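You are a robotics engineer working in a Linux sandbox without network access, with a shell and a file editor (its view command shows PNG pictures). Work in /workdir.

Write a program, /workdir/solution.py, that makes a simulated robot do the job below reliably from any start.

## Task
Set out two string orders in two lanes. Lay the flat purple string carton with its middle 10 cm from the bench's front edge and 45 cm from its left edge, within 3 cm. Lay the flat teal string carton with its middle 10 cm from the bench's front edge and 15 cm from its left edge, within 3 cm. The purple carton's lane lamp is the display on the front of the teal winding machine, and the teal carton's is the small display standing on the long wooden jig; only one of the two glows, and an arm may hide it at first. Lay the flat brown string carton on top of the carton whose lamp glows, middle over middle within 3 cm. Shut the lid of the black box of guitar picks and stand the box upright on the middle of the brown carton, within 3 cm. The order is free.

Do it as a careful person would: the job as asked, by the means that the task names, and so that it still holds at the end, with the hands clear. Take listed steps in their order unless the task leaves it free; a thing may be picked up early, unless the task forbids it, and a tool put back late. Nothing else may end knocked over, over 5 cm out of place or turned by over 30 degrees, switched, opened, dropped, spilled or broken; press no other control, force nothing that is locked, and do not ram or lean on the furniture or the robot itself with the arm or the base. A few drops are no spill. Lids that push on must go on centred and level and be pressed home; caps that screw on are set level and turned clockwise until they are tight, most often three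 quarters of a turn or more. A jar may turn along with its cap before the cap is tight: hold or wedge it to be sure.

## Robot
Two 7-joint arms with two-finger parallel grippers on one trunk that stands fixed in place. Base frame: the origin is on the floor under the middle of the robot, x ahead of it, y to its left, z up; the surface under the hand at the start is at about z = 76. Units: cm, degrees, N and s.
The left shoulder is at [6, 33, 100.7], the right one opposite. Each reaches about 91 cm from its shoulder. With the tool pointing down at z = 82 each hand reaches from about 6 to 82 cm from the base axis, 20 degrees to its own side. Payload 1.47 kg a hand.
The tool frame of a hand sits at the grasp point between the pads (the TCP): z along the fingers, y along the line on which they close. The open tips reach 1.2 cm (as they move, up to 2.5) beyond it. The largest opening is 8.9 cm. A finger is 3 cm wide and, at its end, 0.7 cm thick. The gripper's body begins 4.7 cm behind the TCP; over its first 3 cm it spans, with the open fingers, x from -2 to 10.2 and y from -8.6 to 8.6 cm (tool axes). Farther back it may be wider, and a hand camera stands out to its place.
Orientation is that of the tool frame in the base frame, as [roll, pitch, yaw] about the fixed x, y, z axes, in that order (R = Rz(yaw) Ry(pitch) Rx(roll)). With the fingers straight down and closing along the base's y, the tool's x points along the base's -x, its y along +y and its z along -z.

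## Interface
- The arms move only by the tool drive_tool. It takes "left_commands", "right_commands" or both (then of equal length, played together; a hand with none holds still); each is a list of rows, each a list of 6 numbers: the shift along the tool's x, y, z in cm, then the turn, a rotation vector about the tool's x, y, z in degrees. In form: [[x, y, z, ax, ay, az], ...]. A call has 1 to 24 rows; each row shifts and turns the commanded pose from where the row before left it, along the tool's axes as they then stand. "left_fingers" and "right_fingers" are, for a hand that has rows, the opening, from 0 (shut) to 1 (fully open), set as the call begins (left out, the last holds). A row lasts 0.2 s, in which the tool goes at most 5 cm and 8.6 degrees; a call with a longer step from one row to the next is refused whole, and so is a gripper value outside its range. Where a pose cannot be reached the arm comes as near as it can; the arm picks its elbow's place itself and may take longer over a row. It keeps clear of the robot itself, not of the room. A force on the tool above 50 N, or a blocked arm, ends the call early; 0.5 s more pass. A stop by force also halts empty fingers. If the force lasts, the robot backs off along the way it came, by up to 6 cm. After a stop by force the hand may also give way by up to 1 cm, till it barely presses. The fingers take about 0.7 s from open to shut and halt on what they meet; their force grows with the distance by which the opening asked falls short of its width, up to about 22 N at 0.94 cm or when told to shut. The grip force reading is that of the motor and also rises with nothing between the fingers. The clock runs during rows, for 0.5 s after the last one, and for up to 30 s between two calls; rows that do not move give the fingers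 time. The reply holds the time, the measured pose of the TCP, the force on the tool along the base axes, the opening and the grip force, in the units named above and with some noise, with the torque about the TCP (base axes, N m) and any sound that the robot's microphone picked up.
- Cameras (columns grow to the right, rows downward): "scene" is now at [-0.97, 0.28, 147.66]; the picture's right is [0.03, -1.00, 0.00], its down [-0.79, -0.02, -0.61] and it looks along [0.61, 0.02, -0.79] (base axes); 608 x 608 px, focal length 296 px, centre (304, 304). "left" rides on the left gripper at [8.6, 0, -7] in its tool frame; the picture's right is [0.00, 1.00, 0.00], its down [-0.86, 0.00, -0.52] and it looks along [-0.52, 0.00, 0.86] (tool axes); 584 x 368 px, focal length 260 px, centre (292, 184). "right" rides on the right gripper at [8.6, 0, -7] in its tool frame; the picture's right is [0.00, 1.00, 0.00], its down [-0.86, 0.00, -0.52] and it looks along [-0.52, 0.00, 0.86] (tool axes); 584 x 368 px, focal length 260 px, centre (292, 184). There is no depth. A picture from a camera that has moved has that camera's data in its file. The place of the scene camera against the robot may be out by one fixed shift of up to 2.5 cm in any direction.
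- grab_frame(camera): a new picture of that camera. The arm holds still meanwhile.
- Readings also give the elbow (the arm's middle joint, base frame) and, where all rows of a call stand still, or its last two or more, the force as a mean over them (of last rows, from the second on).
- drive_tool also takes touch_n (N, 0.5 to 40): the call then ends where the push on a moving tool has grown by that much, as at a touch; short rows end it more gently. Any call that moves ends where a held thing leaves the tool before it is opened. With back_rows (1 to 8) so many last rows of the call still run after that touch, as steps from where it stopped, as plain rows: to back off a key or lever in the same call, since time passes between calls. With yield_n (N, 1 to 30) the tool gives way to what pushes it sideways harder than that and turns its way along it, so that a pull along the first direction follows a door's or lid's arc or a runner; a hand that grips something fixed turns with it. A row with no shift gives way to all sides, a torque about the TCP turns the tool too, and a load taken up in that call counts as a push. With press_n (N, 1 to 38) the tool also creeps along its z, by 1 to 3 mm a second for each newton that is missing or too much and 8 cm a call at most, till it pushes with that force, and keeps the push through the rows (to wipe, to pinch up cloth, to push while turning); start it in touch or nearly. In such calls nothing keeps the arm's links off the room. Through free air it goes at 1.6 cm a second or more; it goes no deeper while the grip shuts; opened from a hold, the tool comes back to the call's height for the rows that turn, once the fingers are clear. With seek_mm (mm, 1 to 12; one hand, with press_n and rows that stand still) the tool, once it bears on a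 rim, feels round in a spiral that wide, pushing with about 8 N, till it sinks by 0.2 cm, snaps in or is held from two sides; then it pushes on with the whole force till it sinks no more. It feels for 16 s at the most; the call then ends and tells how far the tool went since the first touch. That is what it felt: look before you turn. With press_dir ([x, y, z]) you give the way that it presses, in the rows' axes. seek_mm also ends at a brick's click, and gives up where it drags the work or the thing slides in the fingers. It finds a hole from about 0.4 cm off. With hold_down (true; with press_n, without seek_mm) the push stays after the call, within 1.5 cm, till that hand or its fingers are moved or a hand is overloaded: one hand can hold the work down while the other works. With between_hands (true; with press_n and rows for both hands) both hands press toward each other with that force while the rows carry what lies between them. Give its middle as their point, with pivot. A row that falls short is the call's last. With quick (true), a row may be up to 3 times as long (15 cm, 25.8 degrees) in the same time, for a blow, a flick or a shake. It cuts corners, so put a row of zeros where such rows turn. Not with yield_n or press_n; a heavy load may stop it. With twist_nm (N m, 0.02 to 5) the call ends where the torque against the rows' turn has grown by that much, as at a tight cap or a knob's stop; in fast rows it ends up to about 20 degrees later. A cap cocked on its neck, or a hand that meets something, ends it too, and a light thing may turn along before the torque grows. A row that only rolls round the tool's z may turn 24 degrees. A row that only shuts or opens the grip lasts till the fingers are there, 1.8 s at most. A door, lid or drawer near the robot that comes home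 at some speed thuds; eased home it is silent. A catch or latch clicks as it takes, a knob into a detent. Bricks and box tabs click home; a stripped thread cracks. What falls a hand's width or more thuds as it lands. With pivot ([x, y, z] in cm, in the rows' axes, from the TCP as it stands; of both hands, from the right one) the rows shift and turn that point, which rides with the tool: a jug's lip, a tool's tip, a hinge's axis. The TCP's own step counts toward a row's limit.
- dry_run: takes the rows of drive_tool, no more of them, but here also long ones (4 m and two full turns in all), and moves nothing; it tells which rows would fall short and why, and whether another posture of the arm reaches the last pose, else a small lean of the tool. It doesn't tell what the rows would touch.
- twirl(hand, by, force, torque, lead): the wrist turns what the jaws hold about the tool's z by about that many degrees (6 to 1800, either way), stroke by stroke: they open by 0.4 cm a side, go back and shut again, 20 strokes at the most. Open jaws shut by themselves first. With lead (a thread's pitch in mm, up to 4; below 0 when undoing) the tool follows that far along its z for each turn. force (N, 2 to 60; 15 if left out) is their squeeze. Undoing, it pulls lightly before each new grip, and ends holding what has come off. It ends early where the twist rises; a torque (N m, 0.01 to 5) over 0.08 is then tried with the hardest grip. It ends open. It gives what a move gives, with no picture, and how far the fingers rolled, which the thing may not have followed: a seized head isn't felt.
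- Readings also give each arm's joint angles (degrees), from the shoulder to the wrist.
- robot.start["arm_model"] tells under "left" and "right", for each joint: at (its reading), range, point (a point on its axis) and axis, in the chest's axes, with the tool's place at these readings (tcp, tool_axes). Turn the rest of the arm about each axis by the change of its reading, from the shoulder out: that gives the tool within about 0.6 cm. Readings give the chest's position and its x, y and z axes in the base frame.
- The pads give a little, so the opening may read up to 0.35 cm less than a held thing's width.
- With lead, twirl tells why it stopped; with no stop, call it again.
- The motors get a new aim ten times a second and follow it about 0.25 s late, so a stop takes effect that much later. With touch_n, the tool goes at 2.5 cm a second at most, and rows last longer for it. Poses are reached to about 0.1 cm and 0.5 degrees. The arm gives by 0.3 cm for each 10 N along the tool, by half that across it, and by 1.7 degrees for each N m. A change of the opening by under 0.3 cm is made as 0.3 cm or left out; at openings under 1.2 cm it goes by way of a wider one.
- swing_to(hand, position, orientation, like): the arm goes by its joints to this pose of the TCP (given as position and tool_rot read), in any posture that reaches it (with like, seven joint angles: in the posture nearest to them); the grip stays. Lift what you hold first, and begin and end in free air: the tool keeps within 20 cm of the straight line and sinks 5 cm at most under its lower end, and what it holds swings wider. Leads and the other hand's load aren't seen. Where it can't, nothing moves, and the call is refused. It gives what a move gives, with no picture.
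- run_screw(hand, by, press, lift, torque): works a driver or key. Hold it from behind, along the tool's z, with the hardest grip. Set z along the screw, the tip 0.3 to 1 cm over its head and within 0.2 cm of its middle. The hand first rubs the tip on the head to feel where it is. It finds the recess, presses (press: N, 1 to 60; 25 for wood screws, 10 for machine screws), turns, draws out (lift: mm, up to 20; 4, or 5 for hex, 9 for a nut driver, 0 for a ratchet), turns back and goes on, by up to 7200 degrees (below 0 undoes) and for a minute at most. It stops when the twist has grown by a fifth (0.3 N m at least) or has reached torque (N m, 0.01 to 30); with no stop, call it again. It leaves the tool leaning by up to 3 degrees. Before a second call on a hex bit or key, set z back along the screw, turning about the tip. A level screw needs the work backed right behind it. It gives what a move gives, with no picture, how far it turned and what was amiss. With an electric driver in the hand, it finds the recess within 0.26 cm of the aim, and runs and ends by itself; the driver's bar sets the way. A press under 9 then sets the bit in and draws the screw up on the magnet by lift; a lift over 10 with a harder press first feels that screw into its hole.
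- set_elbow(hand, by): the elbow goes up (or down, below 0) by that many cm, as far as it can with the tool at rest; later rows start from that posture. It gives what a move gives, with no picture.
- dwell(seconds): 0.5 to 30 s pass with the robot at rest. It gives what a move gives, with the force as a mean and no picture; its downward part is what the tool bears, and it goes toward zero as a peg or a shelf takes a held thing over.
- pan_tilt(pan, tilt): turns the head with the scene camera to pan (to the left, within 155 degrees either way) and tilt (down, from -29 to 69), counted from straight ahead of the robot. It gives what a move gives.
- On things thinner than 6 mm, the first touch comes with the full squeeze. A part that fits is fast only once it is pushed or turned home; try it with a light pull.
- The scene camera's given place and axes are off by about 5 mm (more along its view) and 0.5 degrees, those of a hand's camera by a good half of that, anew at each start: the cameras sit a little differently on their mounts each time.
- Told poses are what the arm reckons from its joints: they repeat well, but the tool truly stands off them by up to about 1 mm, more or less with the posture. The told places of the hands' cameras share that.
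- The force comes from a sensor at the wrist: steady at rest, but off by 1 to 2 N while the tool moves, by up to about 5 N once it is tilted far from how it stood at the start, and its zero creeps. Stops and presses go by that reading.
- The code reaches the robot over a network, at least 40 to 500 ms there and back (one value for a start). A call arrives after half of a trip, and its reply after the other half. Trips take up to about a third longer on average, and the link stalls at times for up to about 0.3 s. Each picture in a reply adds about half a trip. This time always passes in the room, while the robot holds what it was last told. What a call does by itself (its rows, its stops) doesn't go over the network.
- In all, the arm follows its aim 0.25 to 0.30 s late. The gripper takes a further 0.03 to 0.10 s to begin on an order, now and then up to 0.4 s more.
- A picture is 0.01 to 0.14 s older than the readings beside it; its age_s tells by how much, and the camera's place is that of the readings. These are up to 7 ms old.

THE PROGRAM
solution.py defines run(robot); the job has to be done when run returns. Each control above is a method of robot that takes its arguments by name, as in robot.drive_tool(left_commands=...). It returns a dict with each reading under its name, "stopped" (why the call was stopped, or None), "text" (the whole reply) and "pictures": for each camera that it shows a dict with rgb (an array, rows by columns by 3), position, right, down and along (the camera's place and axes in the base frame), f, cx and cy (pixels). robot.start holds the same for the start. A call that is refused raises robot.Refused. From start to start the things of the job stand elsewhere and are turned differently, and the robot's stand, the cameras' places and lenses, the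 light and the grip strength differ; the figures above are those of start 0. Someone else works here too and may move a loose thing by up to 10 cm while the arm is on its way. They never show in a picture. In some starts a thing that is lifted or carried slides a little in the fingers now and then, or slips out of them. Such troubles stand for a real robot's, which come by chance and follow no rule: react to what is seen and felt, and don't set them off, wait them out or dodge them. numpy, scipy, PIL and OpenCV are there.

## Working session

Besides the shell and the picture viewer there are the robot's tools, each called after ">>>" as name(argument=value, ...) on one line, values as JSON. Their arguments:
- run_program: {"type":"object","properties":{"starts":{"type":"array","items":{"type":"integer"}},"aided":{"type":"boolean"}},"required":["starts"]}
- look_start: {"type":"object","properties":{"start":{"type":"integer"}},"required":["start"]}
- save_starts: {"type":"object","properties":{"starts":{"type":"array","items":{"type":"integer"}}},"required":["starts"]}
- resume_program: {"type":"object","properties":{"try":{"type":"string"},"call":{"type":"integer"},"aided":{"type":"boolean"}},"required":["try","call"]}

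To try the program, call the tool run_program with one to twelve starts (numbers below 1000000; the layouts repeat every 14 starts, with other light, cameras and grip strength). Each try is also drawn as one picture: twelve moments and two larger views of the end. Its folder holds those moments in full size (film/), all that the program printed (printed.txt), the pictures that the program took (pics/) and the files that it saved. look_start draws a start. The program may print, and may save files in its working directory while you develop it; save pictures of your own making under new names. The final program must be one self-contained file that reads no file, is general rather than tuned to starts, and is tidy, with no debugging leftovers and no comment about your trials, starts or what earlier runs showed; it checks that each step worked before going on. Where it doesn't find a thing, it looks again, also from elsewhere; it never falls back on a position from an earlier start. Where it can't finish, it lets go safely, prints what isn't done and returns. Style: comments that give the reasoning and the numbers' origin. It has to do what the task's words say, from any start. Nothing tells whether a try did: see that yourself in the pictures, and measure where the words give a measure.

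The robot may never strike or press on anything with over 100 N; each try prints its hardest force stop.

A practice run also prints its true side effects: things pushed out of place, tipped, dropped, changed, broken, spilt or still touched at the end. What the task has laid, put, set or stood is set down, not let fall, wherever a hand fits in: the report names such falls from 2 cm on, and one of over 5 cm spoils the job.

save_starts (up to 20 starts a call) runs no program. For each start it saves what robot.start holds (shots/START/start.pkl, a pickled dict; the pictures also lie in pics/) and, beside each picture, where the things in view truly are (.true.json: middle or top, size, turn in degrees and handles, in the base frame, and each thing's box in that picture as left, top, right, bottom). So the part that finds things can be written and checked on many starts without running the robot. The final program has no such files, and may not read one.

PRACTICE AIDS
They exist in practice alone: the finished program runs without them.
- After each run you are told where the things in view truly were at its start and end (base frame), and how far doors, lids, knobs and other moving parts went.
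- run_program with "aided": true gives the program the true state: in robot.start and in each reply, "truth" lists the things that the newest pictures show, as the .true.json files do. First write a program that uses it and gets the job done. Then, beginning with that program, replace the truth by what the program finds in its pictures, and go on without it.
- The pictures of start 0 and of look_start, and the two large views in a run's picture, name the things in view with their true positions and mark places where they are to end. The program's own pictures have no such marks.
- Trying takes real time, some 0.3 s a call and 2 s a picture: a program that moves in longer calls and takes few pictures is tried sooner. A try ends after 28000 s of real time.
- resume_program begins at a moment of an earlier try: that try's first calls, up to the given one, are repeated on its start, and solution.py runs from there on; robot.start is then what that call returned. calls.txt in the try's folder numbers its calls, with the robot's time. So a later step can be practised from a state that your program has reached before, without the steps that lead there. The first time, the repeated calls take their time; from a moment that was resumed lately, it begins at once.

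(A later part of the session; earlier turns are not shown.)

View /workdir/tmp/m0.png

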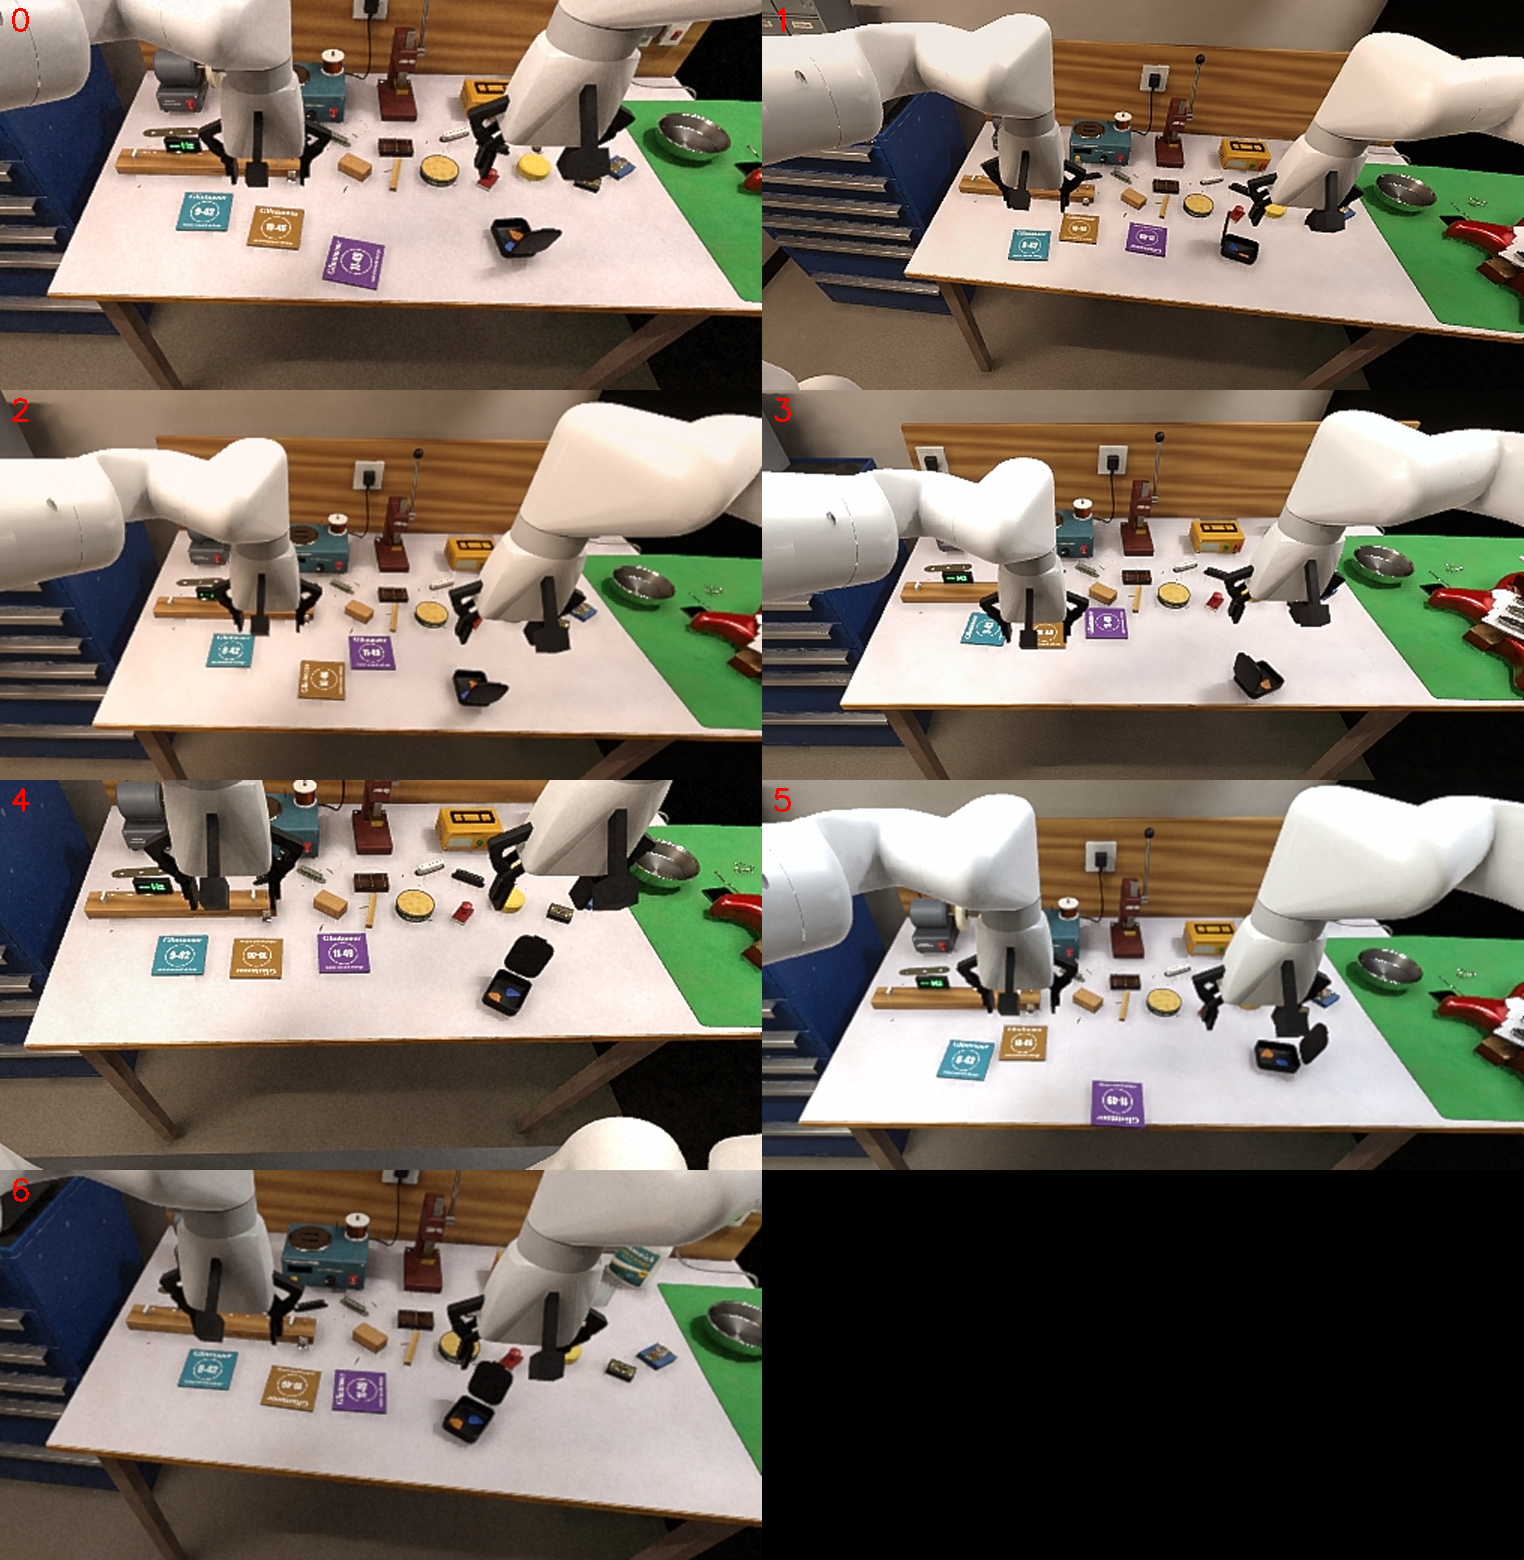

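View /workdir/tmp/m1.png

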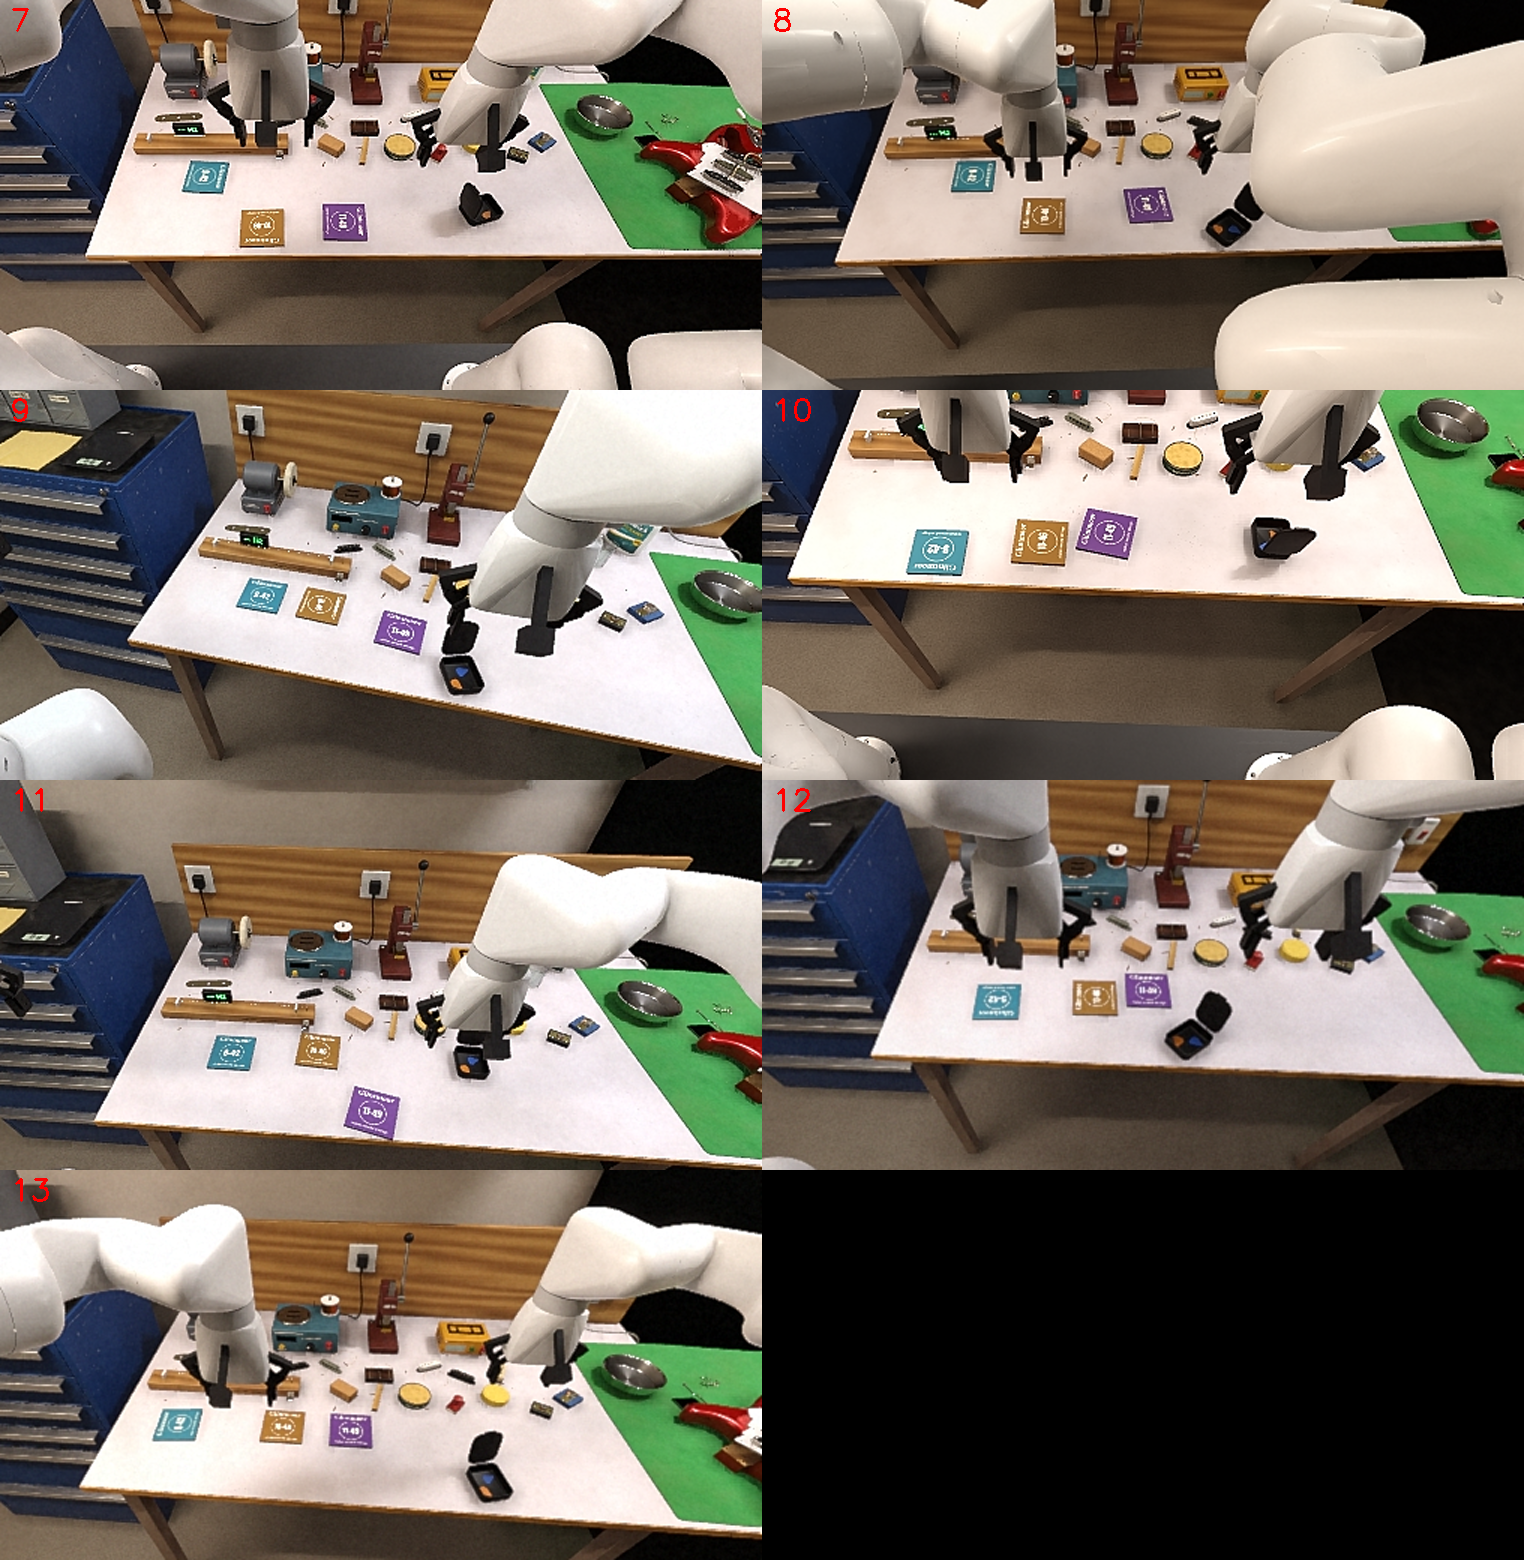

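```bash
cd /workdir; mkdir -p dev; cat > dev/lib.py <<'E'
import numpy as np, cv2, time
from scipy.spatial.transform import Rotation as Rot

def down(yaw=0.0):
    """tool pointing down; yaw 0: tool x = -base x, y = +base y"""
    return Rot.from_euler('z',yaw,degrees=True).as_matrix()@np.diag([-1.,1.,-1.])
def rx(a): return Rot.from_euler('x',a,degrees=True).as_matrix()
def ry(a): return Rot.from_euler('y',a,degrees=True).as_matrix()
def rz(a): return Rot.from_euler('z',a,degrees=True).as_matrix()

class Bot:
    def __init__(s,robot):
        s.r=robot; s.last=robot.start; s.truth=robot.start.get('truth')
    def take(s,rep):
        s.last=rep
        if rep.get('truth'): s.truth=rep['truth']
        return rep
    def pose(s,h):
        return np.array(s.last[h+'_position'],float),Rot.from_euler('xyz',s.last[h+'_tool_rot'],degrees=True).as_matrix()
    def rows(s,p0,R0,p1,R1,n):
        rv=Rot.from_matrix(R0.T@R1).as_rotvec()/n
        out=[];R=R0
        for i in range(n):
            out.append(list(map(float,R.T@(p1-p0)/n))+list(map(float,np.degrees(rv))))
            R=R@Rot.from_rotvec(rv).as_matrix()
        return out
    def need(s,p0,R0,p1,R1,step,turn):
        return max(1,int(np.ceil(max(np.linalg.norm(p1-p0)/step,np.degrees(Rot.from_matrix(R0.T@R1).magnitude())/turn))))
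    def move(s,goals,step=4.0,turn=8.0,fingers={},still=0,**kw):
        st={h:s.pose(h) for h in goals}
        goals={h:(np.array(g[0],float),st[h][1] if g[1] is None else g[1]) for h,g in goals.items()}
        n=max(s.need(*st[h],*goals[h],step,turn) for h in goals)
        rows={h:s.rows(*st[h],*goals[h],n)+[[0]*6]*still for h in goals}
        for i in range(0,n+still,24):
            a={h+'_commands':rows[h][i:i+24] for h in goals}
            a.update({h+'_fingers':f for h,f in fingers.items()})
            rep=s.take(s.r.drive_tool(**a,**kw))
            if rep['stopped']: break
        return rep
    def show(s,tag,h):
        l=s.last
        print(tag,h,'t',l['time_s'],l[h+'_position'],l[h+'_tool_rot'],'F',l[h+'_wrist_force'],'M',l[h+'_moment'],'w',l[h+'_gripper_width'],l[h+'_gripper_force'],'stop',l['stopped'],list(l.get('pictures',{})))
    def grab(s,c):
        rep=s.r.grab_frame(camera=c)
        if rep.get('truth'): s.truth=rep['truth']
        return rep['pictures'][c]
    def things(s,names=('string pack','pick box','pick box lid')):
        t=s.truth
        if isinstance(t,dict): t=t.get('things',t)
        for x in t:
            if x['name'] in names: print('   ',{k:v for k,v in x.items() if k in('name','centre','yaw','tilt','now')})
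E
cat > dev/e1.py <<'E'
def run(robot):
    b=Bot(robot)
    print(robot.start['truth'])
    rep=b.move({'left':([35,50,105],down(0)),'right':([35,-55,105],down(0))})
    print(rep['text']); print(rep.keys())
    rep=b.take(robot.pan_tilt(pan=0,tilt=48)); print(rep['text'])
    b.grab('scene')
    # tip depth at several openings
    b.move({'right':([50,-22,84],down(0))}); b.show('above','right')
    for f in (1.0,0.75,0.5,0.25,0.0):
        b.move({'right':([50,-22,80.5],down(0))},fingers={'right':f},still=4); b.show('pre','right')
        rep=b.move({'right':([50,-22,76],down(0))},step=0.25,touch_n=3); b.show('touch %s'%f,'right')
        if f==1.0: print(rep['text'])
    b.move({'right':([50,-22,84],down(0))},fingers={'right':0.6})
    # drag the purple one
    b.move({'right':([49.6,-6.9,81],down(-12))}); b.show('over','right')
    b.move({'right':([49.6,-6.9,77],down(-12))},step=0.25,touch_n=3); b.show('touch','right')
    p,R=b.pose('right')
    rep=b.move({'right':(p+[3,-10,0],down(0))},step=1.0,press_n=5); b.show('drag','right'); print(rep['text'])
    p,R=b.pose('right')
    b.move({'right':(p+[0,0,15],None)}); b.show('up','right')
    b.grab('right'); b.things()
    # view of the left fingers from the right hand camera
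    b.move({'left':([50,12,100],down(0)),'right':([45,-22,100],rx(90)@down(90))}); b.show('v','right')
    b.grab('right'); b.grab('scene')
    b.move({'left':([50,12,100],down(90))}); b.grab('right')
    b.move({'left':([50,12,100],down(90))},fingers={'left':0},still=4); b.grab('right')
E
cat dev/lib.py dev/e1.py > solution.py
```

```text
(no output)
```

>>> run_program(starts=[0], aided=true)

```text
start 0: the program ran to its end; ended at 52 s after 27 calls; force stops 0; side effects: none; picture: runs/003_start0/film.png
truly, at the start (base frame, cm): string pack middle [62.0, 24.0, 76.4], turned -90.0 degrees; workbench top [79.6, -12.5, 76.0], turned -90.0 degrees; string pack middle [58.0, 8.7, 76.4], turned -95.0 degrees; string pack middle [49.6, -6.9, 76.4], turned -12.0 degrees; pick box lid middle [50.3, -39.3, 82.9], turned to 100.1 degrees (shut 0.0, open 110.0); pick box middle [55.6, -38.7, 77.3], turned 96.0 degrees; jig tuning key middle [70.8, 6.2, 77.5], turned to 0.0 degrees (shut 0.0, open 360.0); guitar pick middle [53.9, -37.6, 76.5], turned -162.0 degrees; guitar pick middle [57.3, -39.8, 76.5], turned 128.0 degrees; sanding block middle [75.5, -8.0, 77.4], turned -127.0 degrees; string jig middle [75.8, 25.0, 79.3], turned -90.0 degrees
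truly, at the end (base frame, cm): string pack middle [62.0, 24.0, 76.4], turned -90.0 degrees; workbench top [79.6, -12.5, 76.0], turned -90.0 degrees; string pack middle [58.0, 8.7, 76.4], turned -95.0 degrees; string pack middle [52.6, -16.5, 76.4], turned -1.0 degrees; pick box lid middle [50.3, -39.3, 82.9], turned to 100.1 degrees (shut 0.0, open 110.0); pick box middle [55.6, -38.7, 77.3], turned 96.0 degrees; jig tuning key middle [70.8, 6.2, 77.5], turned to 0.0 degrees (shut 0.0, open 360.0); sanding stick middle [74.2, -17.2, 76.6], turned -12.0 degrees; wax tin middle [75.0, -27.0, 77.0], turned -90.0 degrees; sanding block middle [75.5, -8.0, 77.4], turned -127.0 degrees; felt dauber middle [72.5, -37.5, 78.0], turned -38.0 degrees; string jig middle [75.8, 25.0, 79.3], turned -90.0 degrees; new fret middle [83.0, -18.0, 77.9], slid to 0.0 (shut 0.0, open 0.2); fretboard sample middle [83.0, -18.0, 77.0], turned -90.0 degrees; pickup bobbin middle [85.5, 6.0, 76.8], turned -68.0 degrees
truly, parts that move: pick box lid turns from 0 (shut) to 110 (open) degrees: 100.1 at the start, 100.1 to 100.1 on the way, 100.1 at the end; jig tuning key turns from 0 (shut) to 360 (open) degrees: 0 at the start, 0 to 0 on the way, 0 at the end; new fret slides from 0 (shut) to 2 (open) mm: 0 at the start, 0 to 0 on the way, 0 at the end
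 commanded pose now lies on the row's line, as far along as the tool got []
pre right t 29.4 [49.93, -22.0, 80.47] [-180.0, -0.1, 179.9] F [-0.4, -0.2, -0.2] M [0.03, -0.06, 0.0] w 0.0 18.2 stop None []
touch 0.0 right t 32.1 [49.96, -22.0, 78.45] [-180.0, -0.1, 179.9] F [-0.4, -0.3, 0.4] M [0.03, -0.03, 0.0] w 0.0 17.5 stop stopped in row 10 (right hand): the force on the tool changed by as much as was asked; the commanded pose now lies on the row's line, as far along as the tool got []
over right t 34.9 [49.55, -6.8, 80.92] [-179.7, -0.1, 168.2] F [-1.6, -0.1, -0.2] M [0.02, -0.21, -0.02] w 5.32 0.1 stop None []
touch right t 37.6 [49.56, -6.8, 79.03] [-179.9, -0.1, 168.1] F [-0.6, -0.4, 0.6] M [0.05, -0.08, 0.0] w 5.32 0.0 stop stopped in row 10 (right hand): the force on the tool changed by as much as was asked; the commanded pose now lies on the row's line, as far along as the tool got []
drag right t 40.5 [52.6, -16.72, 79.02] [179.8, 0.2, -179.9] F [-1.0, 1.1, 4.4] M [0.07, 0.02, -0.04] w 5.36 0.9 stop None []
time_s: 40.5
left_position: [35.02, 49.92, 105.08]
left_tool_rot: [180.0, 0.0, 180.0]
left_wrist_force: [-0.2, 0.4, 0.5]
left_moment: [-0.07, -0.04, -0.01]
left_gripper_width: 8.88
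left_gripper_force: 0.1
left_joint angles: [40.5, -50.0, -47.0, 127.0, -34.1, 91.8, -175.3]
left_elbow: [-6.81, 49.03, 122.3]
right_position: [52.6, -16.72, 79.02]
right_tool_rot: [179.8, 0.2, -179.9]
right_wrist_force: [-1.0, 1.1, 4.4]
right_moment: [0.07, 0.02, -0.04]
right_gripper_width: 5.36
right_gripper_force: 0.9
right_joint angles: [133.9, -52.9, -106.8, 118.4, -61.2, 60.4, -121.1]
right_elbow: [26.49, -47.0, 117.21]
right joints allow a turn about the tool's z of: [320.0, -60.0]
chest position: [-0.01, 0.01, 100.71]
chest axes: [[1.0, 0.0, 0.0001], [0.0, 1.0, 0.0], [-0.0001, 0.0, 1.0]]
head pan, tilt: [0.0, 48.0]
up right t 42.1 [52.62, -16.91, 93.71] [179.9, 0.1, 180.0] F [-0.4, -0.2, 0.2] M [0.02, -0.07, 0.01] w 5.32 0.1 stop None []
    {'name': 'string pack', 'centre': [62.0, 24.0, 76.4], 'yaw': -90.0, 'tilt': 0}
    {'name': 'string pack', 'centre': [58.0, 8.7, 76.4], 'yaw': -95.0, 'tilt': 0}
    {'name': 'string pack', 'centre': [52.6, -16.5, 76.4], 'yaw': -1.0, 'tilt': 0}
    {'name': 'pick box lid', 'centre': [50.3, -39.3, 82.9], 'now': 100.1}
    {'name': 'pick box', 'centre': [55.6, -38.7, 77.3], 'yaw': 96.0, 'tilt': 0}
v right t 46.1 [48.01, -19.83, 97.57] [149.6, 51.2, -149.4] F [-0.3, -0.1, -0.1] M [-0.04, -0.05, -0.03] w 5.32 0.0 stop None []
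```

```bash
cd /workdir; cut -c1-330 runs/003_start0/printed.txt | head -90; ls runs/003_start0 runs/003_start0/pics; cat runs/003_start0/calls.txt | cut -c1-200
```

```text
[{'name': 'string pack', 'centre': [62.0, 24.0, 76.4], 'size': [10.5, 10.5, 0.8], 'yaw': -90.0, 'tilt': 0, 'foot_top_z': [76.0, 76.8]}, {'name': 'workbench', 'top': [79.6, -12.5, 76.0], 'size': [125.0, 76.8], 'yaw': -90.0}, {'name': 'string pack', 'centre': [58.0, 8.7, 76.4], 'size': [10.5, 10.5, 0.8], 'yaw': -95.0, 'tilt': 0, '
time_s: 3.7
left_position: [35.03, 49.93, 105.08]
left_tool_rot: [179.9, 0.0, 180.0]
left_wrist_force: [-0.3, 0.0, -0.4]
left_moment: [0.0, -0.04, -0.01]
left_gripper_width: 8.88
left_gripper_force: 0.1
left_joint angles: [40.5, -50.0, -47.0, 126.9, -34.2, 91.8, -175.3]
left_elbow: [-6.81, 49.03, 122.3]
right_position: [34.94, -55.05, 104.98]
right_tool_rot: [-180.0, 0.0, -180.0]
right_wrist_force: [-0.1, 0.2, -0.1]
right_moment: [-0.02, -0.01, -0.01]
right_gripper_width: 8.88
right_gripper_force: 0.0
right_joint angles: [55.4, -65.0, -53.0, 120.5, -48.5, 104.8, -170.0]
right_elbow: [-4.88, -56.09, 115.9]
left joints allow a turn about the tool's z of: [40.0, -360.0]
right joints allow a turn about the tool's z of: [360.0, -30.0]
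chest position: [-0.0, 0.01, 100.71]
chest axes: [[1.0, 0.0, 0.0], [0.0, 1.0, 0.0], [0.0, 0.0, 1.0]]
head pan, tilt: [1.8, 52.2]
dict_keys(['stopped', 'text', 'time_s', 'left_position', 'left_tool_rot', 'left_wrist_force', 'left_moment', 'left_gripper_width', 'left_gripper_force', 'left_joint angles', 'left_elbow', 'right_position', 'right_tool_rot', 'right_wrist_force', 'right_moment', 'right_gripper_width', 'right_gripper_force', 'right_joint angles', '
time_s: 4.9
left_position: [35.03, 49.92, 105.07]
left_tool_rot: [179.9, 0.0, 180.0]
left_wrist_force: [-0.1, 0.0, -0.2]
left_moment: [-0.01, -0.02, -0.01]
left_gripper_width: 8.88
left_gripper_force: 0.0
left_joint angles: [40.5, -50.0, -47.0, 127.0, -34.2, 91.8, -175.3]
left_elbow: [-6.81, 49.03, 122.3]
right_position: [34.94, -55.05, 104.98]
right_tool_rot: [-180.0, 0.0, -180.0]
right_wrist_force: [-0.1, 0.1, 0.0]
right_moment: [-0.02, -0.01, 0.0]
right_gripper_width: 8.88
right_gripper_force: 0.0
right_joint angles: [55.4, -65.0, -53.0, 120.5, -48.5, 104.8, -170.0]
right_elbow: [-4.88, -56.09, 115.9]
chest position: [-0.0, 0.01, 100.71]
chest axes: [[1.0, 0.0, 0.0], [0.0, 1.0, 0.0], [0.0, 0.0, 1.0]]
head pan, tilt: [0.0, 48.0]
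above right t 8.1 [49.98, -22.1, 83.97] [-179.9, -0.2, 179.9] F [0.2, 0.0, -0.2] M [0.0, 0.03, 0.0] w 8.88 0.0 stop None []
pre right t 9.9 [50.05, -21.92, 80.55] [-180.0, 0.0, -180.0] F [-0.2, 0.1, 0.0] M [-0.02, -0.03, 0.0] w 8.88 0.0 stop None []
touch 1.0 right t 13.7 [50.1, -21.97, 77.21] [-180.0, 0.0, -180.0] F [0.0, -0.2, 0.4] M [-0.02, -0.02, 0.01] w 8.88 0.0 stop stopped in row 16 (right hand): the force on the tool changed by as much as was asked; the commanded pose now lies on the row's line, as far along as the tool got []
time_s: 13.7
left_position: [35.03, 49.92, 105.07]
left_tool_rot: [179.9, 0.0, 180.0]
left_wrist_force: [-0.5, -0.2, 0.2]
left_moment: [0.04, -0.08, 0.0]
left_gripper_width: 8.88
left_gripper_force: 0.1
left_joint angles: [40.5, -50.0, -47.0, 127.0, -34.2, 91.8, -175.3]
left_elbow: [-6.81, 49.03, 122.3]
right_position: [50.1, -21.97, 77.21]
right_tool_rot: [-180.0, 0.0, -180.0]
right_wrist_force: [0.0, -0.2, 0.4]
right_moment: [-0.02, -0.02, 0.01]
right_gripper_width: 8.88
right_gripper_force: 0.0
right_joint angles: [123.4, -51.9, -105.9, 126.7, -64.3, 57.2, -123.0]
right_elbow: [23.41, -50.2, 117.62]
right joints allow a turn about the tool's z of: [330.0, -50.0]
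chest position: [-0.0, 0.01, 100.71]
chest axes: [[1.0, 0.0, 0.0], [0.0, 1.0, 0.0], [0.0, 0.0, 1.0]]
head pan, tilt: [0.0, 48.0]
stopped in row 16 (right hand): the force on the tool changed by as much as was asked; the commanded pose now lies on the row's line, as far along as the tool got
pre right t 15.5 [49.94, -21.95, 80.5] [180.0, 0.4, 180.0] F [-0.3, 0.0, -0.2] M [0.0, -0.04, 0.0] w 6.68 0.1 stop None []
touch 0.75 right t 18.7 [49.97, -21.84, 77.96] [-180.0, -0.1, -180.0] F [-0.3, -0.2, 0.4] M [0.02, -0.04, 0.01] w 6.68 0.0 stop stopped in row 13 (right hand): the force on the tool changed by as much as was asked; the commanded pose now lies on the row's line, as far along as the tool got []
pre right t 20.4 [49.98, -22.12, 80.46] [179.9, 0.2, -179.9] F [-0.4, -0.1, 0.0] M [0.01, -0.04, 0.0] w 4.48 0.1 stop None []
touch 0.5 right t 23.2 [50.01, -22.0, 78.37] [179.9, 0.1, -179.9] F [-0.2, -0.4, 0.6] M [0.02, -0.02, 0.0] w 4.48 0.3 stop stopped in row 11 (right hand): the force on the tool changed by as much as was asked; the commanded pose now lies on the row's line, as far along as the tool got []
pre right t 25.0 [50.01, -22.01, 80.42] [179.9, 0.1, -179.9] F [-0.2, -0.1, -0.2] M [0.03, -0.03, 0.0] w 2.16 0.0 stop None []
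touch 0.25 right t 27.6 [50.04, -22.02, 78.54] [-180.0, 0.0, 179.9] F [-0.1, 0.0, 0.4] M [0.02, -0.05, 0.0] w 2.16 0.1 stop stopped in row 10 (right hand): the force on the tool changed by as much as was asked; the commanded pose now lies on the row's line, as far along as the tool got []
pre right t 29.4 [49.93, -22.0, 80.47] [-180.0, -0.1, 179.9] F [-0.4, -0.2, -0.2] M [0.03, -0.06, 0.0] w 0.0 18.2 stop None []
touch 0.0 right t 32.1 [49.96, -22.0, 78.45] [-180.0, -0.1, 179.9] F [-0.4, -0.3, 0.4] M [0.03, -0.03, 0.0] w 0.0 17.5 stop stopped in row 10 (right hand): the force on the tool changed by as much as was asked; the commanded pose now lies on the row's line, as far along as the tool got []
over right t 34.9 [49.55, -6.8, 80.92] [-179.7, -0.1, 168.2] F [-1.6, -0.1, -0.2] M [0.02, -0.21, -0.02] w 5.32 0.1 stop None []
touch right t 37.6 [49.56, -6.8, 79.03] [-179.9, -0.1, 168.1] F [-0.6, -0.4, 0.6] M [0.05, -0.08, 0.0] w 5.32 0.0 stop stopped in row 10 (right hand): the force on the tool changed by as much as was asked; the commanded pose now lies on the row's line, as far along as the tool got []
drag right t 40.5 [52.6, -16.72, 79.02] [179.8, 0.2, -179.9] F [-1.0, 1.1, 4.4] M [0.07, 0.02, -0.04] w 5.36 0.9 stop None []
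time_s: 40.5
left_position: [35.02, 49.92, 105.08]
left_tool_rot: [180.0, 0.0, 180.0]
left_wrist_force: [-0.2, 0.4, 0.5]
left_moment: [-0.07, -0.04, -0.01]
left_gripper_width: 8.88
left_gripper_force: 0.1
left_joint angles: [40.5, -50.0, -47.0, 127.0, -34.1, 91.8, -175.3]
left_elbow: [-6.81, 49.03, 122.3]
right_position: [52.6, -16.72, 79.02]
runs/003_start0:
calls.txt
film
film.png
pics
printed.txt
solution.py

runs/003_start0/pics:
000_left.json
000_left.png
000_right.json
000_right.png
000_scene.json
000_scene.png
003_scene.json
003_scene.png
025_right.json
025_right.png
028_right.json
028_right.png
029_scene.json
029_scene.png
031_right.json
031_right.png
034_right.json
034_right.png
1 3.7 s drive_tool
2 4.9 s pan_tilt
3 5.1 s grab_frame
4 8.1 s drive_tool
5 9.9 s drive_tool
6 13.7 s drive_tool
7 15.5 s drive_tool
8 18.7 s drive_tool
9 20.4 s drive_tool
10 23.2 s drive_tool
11 25.0 s drive_tool
12 27.6 s drive_tool
13 29.4 s drive_tool
14 32.1 s drive_tool
15 33.3 s drive_tool
16 34.9 s drive_tool
17 37.6 s drive_tool
18 40.5 s drive_tool
19 42.1 s drive_tool
20 42.4 s grab_frame
21 46.1 s drive_tool
22 46.3 s grab_frame
23 46.6 s grab_frame
24 50.0 s drive_tool
25 50.1 s grab_frame
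26 52.0 s drive_tool
27 52.1 s grab_frame
```

View /workdir/runs/003_start0/film.png

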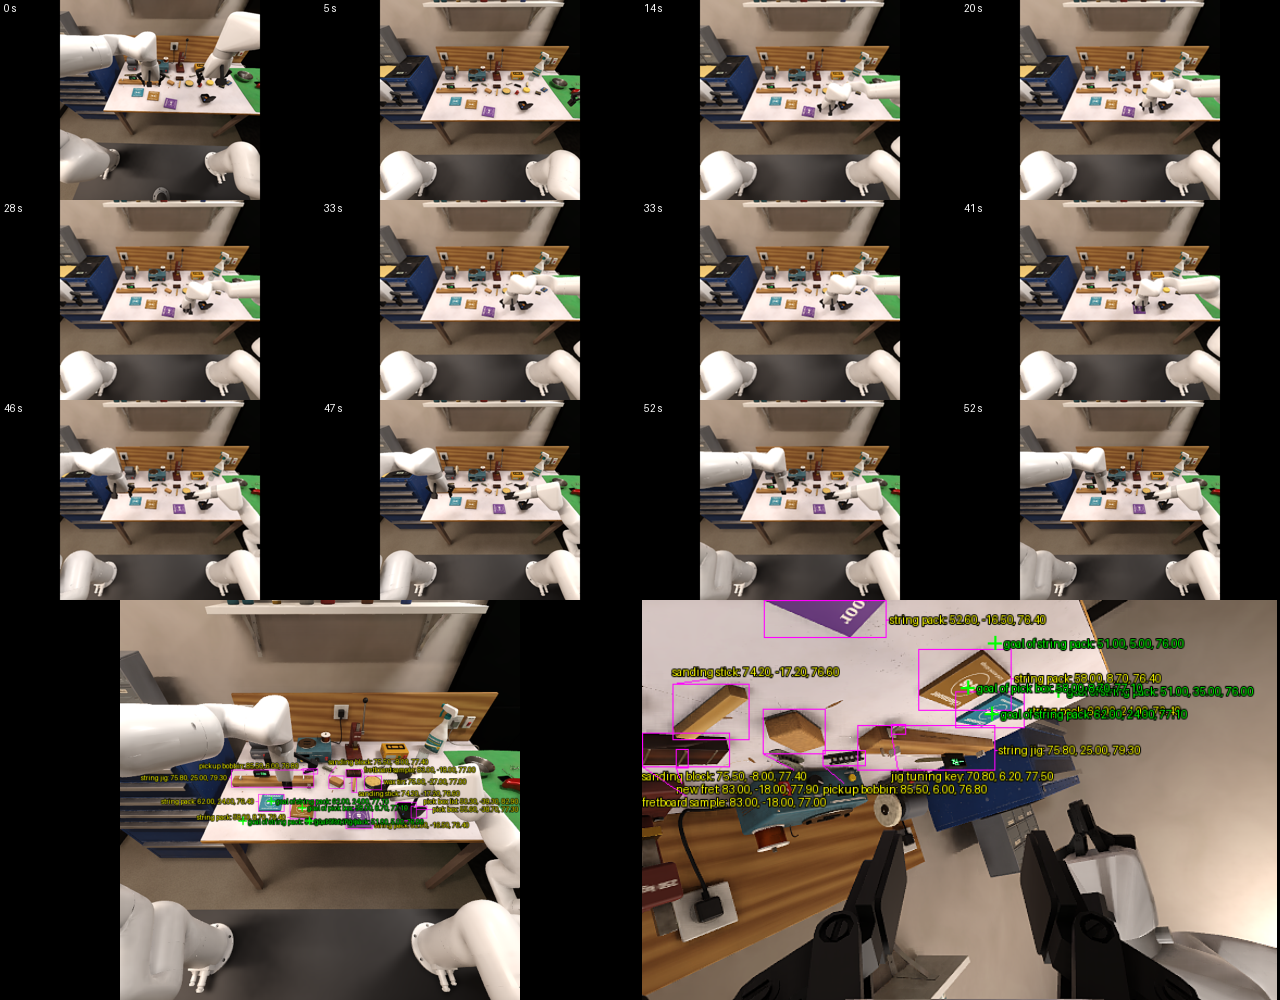

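```bash
cd /workdir; python3 - <<'E'
import pickle
for s in range(20):
    st=pickle.load(open(f'shots/{s}/start.pkl','rb'))
    print(s,st['left_joint angles'],st['left_elbow'],st['left_tool_rot'],'|',st['right_joint angles'],st['right_elbow'],st['right_tool_rot'])
E
python3 - <<'E'
import cv2,numpy as np
a=cv2.imread('/workdir/runs/003_start0/pics/003_scene.png')
b=cv2.imread('/workdir/runs/003_start0/pics/025_right.png')
c=cv2.imread('/workdir/runs/003_start0/pics/034_right.png')
a=cv2.resize(a[100:400],None,fx=2,fy=2,interpolation=cv2.INTER_CUBIC)
bc=np.hstack([b,c]); bc=np.pad(bc,((0,0),(0,a.shape[1]-bc.shape[1]),(0,0)))
cv2.imwrite('/workdir/tmp/a.png',np.vstack([a,bc]))
E
```

```text
0 [28.9, -1.5, 3.7, 108.4, 0.1, 73.1, -147.4] [9.79, 30.5, 130.09] [180.0, 0.0, 180.0] | [77.3, -37.9, -41.9, 116.6, -24.3, 93.2, -139.4] [6.1, -48.29, 126.21] [-180.0, 0.0, -180.0]
1 [53.2, -9.5, -23.3, 111.1, -3.9, 77.7, -149.0] [7.61, 34.28, 130.41] [180.0, 0.0, 179.9] | [64.7, -24.8, -50.6, 117.7, -19.2, 79.3, -159.5] [5.7, -43.11, 128.7] [180.0, 0.0, 180.0]
2 [28.6, -0.4, 4.8, 108.4, 0.0, 71.9, -146.7] [10.19, 30.21, 130.0] [180.0, 0.0, -180.0] | [73.7, -44.4, -40.4, 123.5, -27.2, 92.8, -139.1] [4.3, -50.89, 124.4] [-179.9, 0.2, -179.9]
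3 [28.0, 1.4, 6.0, 112.1, -0.2, 66.5, -145.9] [11.0, 29.68, 129.89] [-180.0, 0.1, 180.0] | [64.9, -28.5, -49.5, 121.2, -21.7, 78.9, -156.7] [4.92, -44.6, 128.09] [-180.0, 0.1, -180.0]
4 [39.9, -12.5, -1.4, 110.5, -0.3, 81.9, -141.4] [5.2, 33.89, 130.42] [180.0, 0.1, -179.9] | [74.1, -50.5, -38.4, 122.5, -29.1, 99.6, -138.0] [3.6, -53.1, 122.52] [-180.0, 0.1, 180.0]
5 [28.9, -2.9, 2.9, 107.3, 0.2, 75.6, -148.2] [9.21, 30.9, 130.18] [-180.0, 0.0, 180.0] | [76.5, -37.5, -43.5, 122.5, -24.9, 87.0, -139.1] [6.01, -48.29, 126.32] [-180.0, 0.0, 180.0]
6 [40.1, -13.0, -13.5, 114.8, -3.1, 77.9, -152.4] [5.49, 34.99, 130.4] [-180.0, 0.0, 180.0] | [83.2, -27.5, -48.9, 118.2, -20.7, 81.3, -138.9] [8.7, -43.89, 128.3] [-179.9, 0.0, 179.9]
7 [33.3, -7.9, 7.2, 105.1, 1.0, 82.8, -139.7] [6.61, 31.8, 130.41] [180.0, 0.0, 180.0] | [74.5, -41.8, -43.6, 127.9, -27.4, 85.5, -138.5] [5.0, -50.0, 125.07] [-180.0, 0.0, 179.9]
8 [26.4, 5.2, 10.6, 107.6, -1.1, 67.2, -142.6] [12.59, 28.68, 129.39] [-180.0, 0.0, 180.0] | [-65.5, -38.2, 54.9, 127.3, 31.0, 78.8, 156.1] [3.41, -16.9, 125.59] [180.0, 0.0, 180.0]
9 [-53.6, -14.9, 7.9, 110.5, 2.0, 84.3, 133.9] [5.11, 30.5, 130.38] [180.0, 0.0, 180.0] | [59.8, -24.5, -21.5, 119.0, -8.8, 83.8, -139.4] [3.8, -40.6, 129.41] [179.8, 0.1, -179.6]
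10 [40.1, -10.5, -12.9, 120.4, -2.5, 69.9, -151.8] [6.49, 34.1, 130.38] [179.9, 0.0, 179.9] | [75.6, -39.7, -44.2, 126.4, -26.6, 84.9, -138.5] [5.6, -49.21, 125.71] [180.0, 0.0, 179.9]
11 [-32.0, -15.3, -1.2, 116.0, -0.3, 79.2, 147.0] [3.69, 31.71, 130.31] [180.0, 0.0, 180.0] | [79.0, -33.8, -47.6, 126.3, -24.7, 79.2, -138.4] [7.21, -46.89, 126.99] [180.0, -0.1, -179.9]
12 [49.2, -14.6, -10.4, 111.6, -2.6, 82.8, -140.4] [5.21, 35.41, 130.4] [-180.0, -0.1, -179.9] | [76.0, -41.0, -40.2, 116.8, -25.3, 96.1, -139.4] [5.41, -49.49, 125.4] [-180.0, 0.1, -180.0]
13 [40.1, -12.5, -13.4, 117.1, -3.0, 75.0, -152.2] [5.79, 34.8, 130.39] [180.0, 0.0, -180.0] | [104.4, -35.2, -86.5, 102.9, -35.6, 81.5, -155.2] [15.19, -47.78, 124.8] [-180.0, 0.1, 179.9]
14 [27.2, -5.8, 2.3, 114.9, 0.3, 70.8, -150.8] [7.9, 31.8, 130.41] [-180.0, 0.0, 179.9] | [69.6, -27.2, -53.6, 123.5, -22.4, 74.7, -154.4] [6.29, -44.4, 128.19] [-180.0, -0.1, 179.9]
15 [51.8, -9.6, -22.8, 117.6, -3.9, 71.3, -149.4] [7.49, 34.41, 130.39] [-180.0, 0.0, -180.0] | [63.0, -33.0, -24.4, 119.2, -13.0, 91.3, -138.1] [2.5, -44.61, 127.9] [180.0, 0.0, -180.0]
16 [27.8, -3.0, 3.6, 112.6, 0.2, 70.4, -148.7] [9.12, 30.99, 130.17] [-180.0, 0.0, 179.9] | [64.1, -27.2, -48.1, 120.1, -20.3, 79.5, -156.8] [5.01, -43.98, 128.4] [-180.0, 0.0, -180.0]
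17 [-36.4, -15.3, 3.8, 117.1, 1.0, 78.2, 147.0] [4.0, 31.1, 130.29] [180.0, 0.0, 180.0] | [-61.0, -24.8, 44.7, 116.8, 17.4, 81.8, 158.4] [4.89, -23.4, 128.9] [-180.0, 0.0, -179.9]
18 [15.2, 2.4, 12.6, 105.8, -0.5, 71.8, -152.0] [11.78, 30.21, 129.82] [-179.9, 0.0, -180.0] | [73.8, -53.4, -37.8, 124.0, -30.2, 101.0, -137.4] [3.19, -54.09, 121.51] [180.0, 0.1, 179.9]
19 [29.0, -1.6, 3.6, 106.7, 0.1, 74.9, -147.4] [9.7, 30.59, 130.1] [-180.0, 0.0, 180.0] | [66.9, -31.7, -53.5, 123.3, -25.9, 78.1, -156.6] [4.89, -46.41, 127.29] [-179.7, 0.1, -179.9]
```

View /workdir/tmp/a.png

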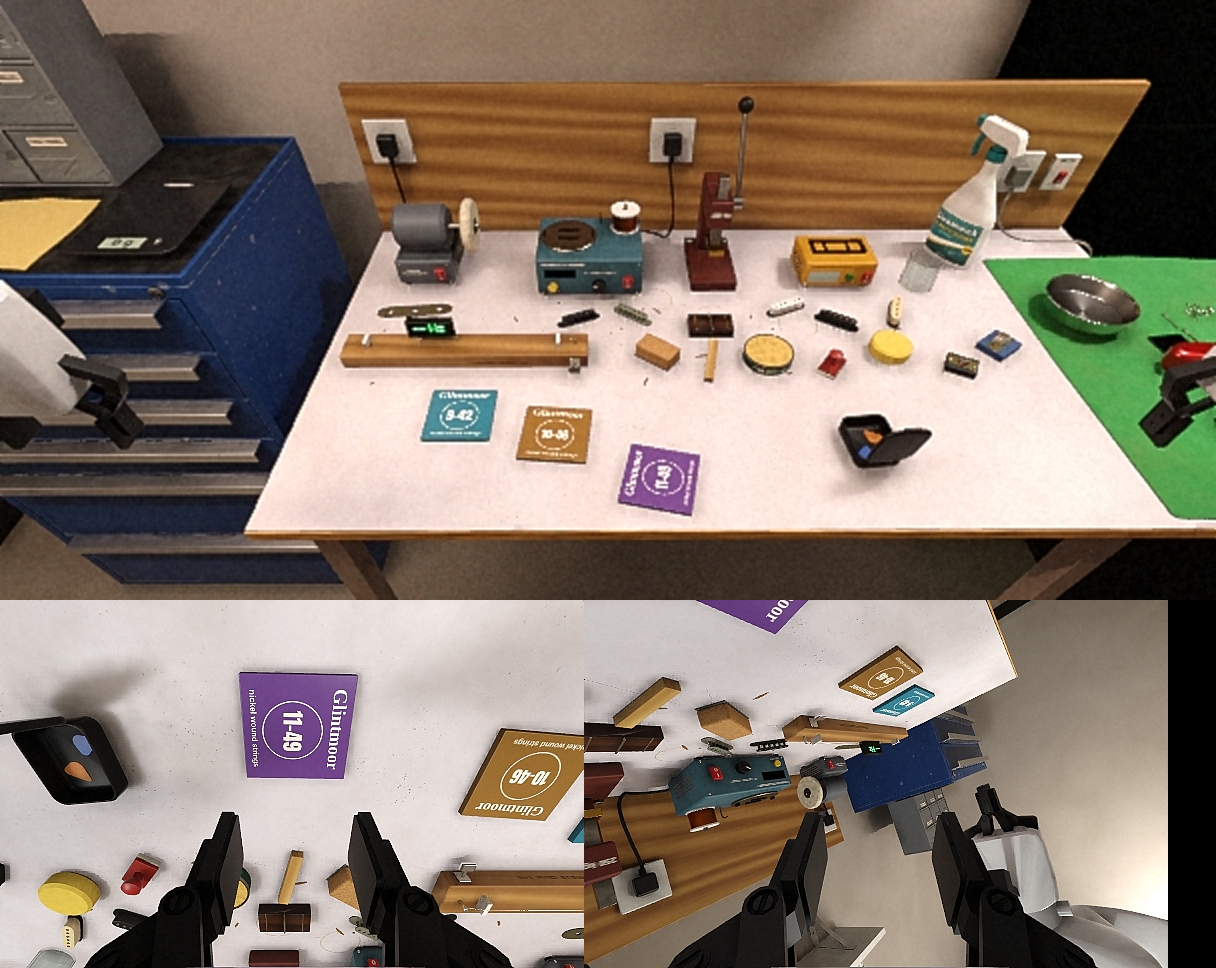

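```bash
cd /workdir; cat >> dev/lib.py <<'E'

SH={'left':np.array([6,33.]),'right':np.array([6,-33.])}
def yaw_of(b,h):
    p,R=b.pose(h)
    y=np.degrees(np.arctan2(-R[1,0],-R[0,0]))
    az=np.degrees(np.arctan2(*(p[:2]-SH[h])[::-1]))
    j7=b.last[h+'_joint angles'][6]
    guess=az+180+(j7 if h=='left' else -j7)
    return y+360*np.round((guess-y)/360)
def go(b,goals,step=4.0,turn=8.0,fingers={},still=0,**kw):
    """goals: hand -> (pos, unwrapped yaw)"""
    st={h:b.pose(h) for h in goals}; y0={h:yaw_of(b,h) for h in goals}
    n=max(1,int(np.ceil(max(max(np.linalg.norm(np.array(g[0])-st[h][0])/step,abs(g[1]-y0[h])/turn) for h,g in goals.items()))))
    rows={}
    for h,(p1,y1) in goals.items():
        p,R=st[h]; p0=p; rows[h]=[]
        for i in range(1,n+1):
            q=p0+(np.array(p1)-p0)*i/n; Q=down(y0[h]+(y1-y0[h])*i/n)
            rows[h]+=b.rows(p,R,q,Q,1); p,R=q,Q
        rows[h]+=[[0]*6]*still
    for i in range(0,n+still,24):
        a={h+'_commands':rows[h][i:i+24] for h in goals}
        a.update({h+'_fingers':f for h,f in fingers.items()})
        rep=b.take(b.r.drive_tool(**a,**kw))
        if rep['stopped']: break
    return rep
def joints(b):
    print('   J',b.last['left_joint angles'],b.last['right_joint angles'])
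def extra(rep):
    print('   TXT',[l for l in rep['text'].split('\n') if not l.startswith(('time_s','left_','right_','chest','head'))])
E
cat > dev/e2.py <<'E'
def run(robot):
    b=Bot(robot)
    for h,p,yaw,like in (('left',[32,50,105],210,[-30,-20,0,120,0,80,0]),('right',[32,-52,105],150,[-30,-20,0,120,0,80,0])):
        rep=b.take(robot.swing_to(hand=h,position=p,orientation=[180,0,180+yaw-360],like=like)); extra(rep); joints(b)
    b.take(robot.pan_tilt(pan=0,tilt=48)); b.grab('scene')
    # lid
    c=np.array([48.2,-43.8]); a=17+90; u=np.array([np.cos(np.radians(a)),np.sin(np.radians(a))]); hinge=c+4.3*u
    yaw=a+90
    tip=2.45
    def at(s,z): return [*(hinge+s*u),z+tip]
    go(b,{'right':(at(4,92),yaw)},fingers={'right':0.0}); b.show('above','right'); joints(b); b.grab('right')
    go(b,{'right':(at(4,85),yaw)},step=2,touch_n=5); b.show('behind','right')
    for s,z in ((1,85),(-1,85),(-3,84.5),(-5,83),(-6,81.5)):
        rep=go(b,{'right':(at(s,z),yaw)},step=0.7); b.show('push','right'); extra(rep); b.grab('scene'); b.things(('pick box','pick box lid'))
    rep=go(b,{'right':(at(-6.5,78),yaw)},step=0.2,touch_n=4); b.show('touch','right'); extra(rep); b.grab('scene'); b.things(('pick box','pick box lid'))
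    p,_=b.pose('right')
    rep=go(b,{'right':(p,yaw)},still=6,press_n=12); b.show('press','right'); extra(rep); b.grab('scene'); b.things(('pick box','pick box lid'))
    go(b,{'right':([*c,92],yaw)},fingers={'right':1.0}); b.grab('right'); b.things(('pick box','pick box lid'))
    # two-hand lift
    c=np.array([43.7,9.7]); w=0.75; tip=1.95
    L=lambda c,g,z:([c[0],c[1]+6.75+g,z+tip],270)
    Rr=lambda c,g,z:([c[0],c[1]-6.75-g,z+tip],90)
    rep=go(b,{'left':L(c,1,88),'right':Rr(c,1,88)},fingers={'left':w,'right':w}); b.show('both','left'); b.show('both','right'); joints(b); extra(rep)
    b.grab('left'); b.grab('scene')
    rep=go(b,{'left':L(c,1,77),'right':Rr(c,1,77)},step=2,still=2); b.show('low','left'); b.show('low','right');extra(rep)
    rep=go(b,{'left':L(c,1,76.15),'right':Rr(c,1,76.15)},step=0.3,still=2); b.show('low','left'); b.show('low','right');extra(rep)
    rep=go(b,{'left':L(c,0.2,76.15),'right':Rr(c,0.2,76.15)},step=0.3,still=2); b.show('in','left'); b.show('in','right');extra(rep)
    b.grab('left')
    z=[[0]*6]*6
    rep=b.take(robot.drive_tool(left_commands=z,right_commands=z,press_n=5,between_hands=True)); b.show('sq','left'); b.show('sq','right');extra(rep)
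    up=[[0,0,-0.3,0,0,0]]*5
    rep=b.take(robot.drive_tool(left_commands=up,right_commands=up,press_n=5,between_hands=True)); b.show('up','left'); b.show('up','right');extra(rep)
    b.grab('left'); b.things()
E
cat dev/lib.py dev/e2.py > solution.py
```

```text
(no output)
```

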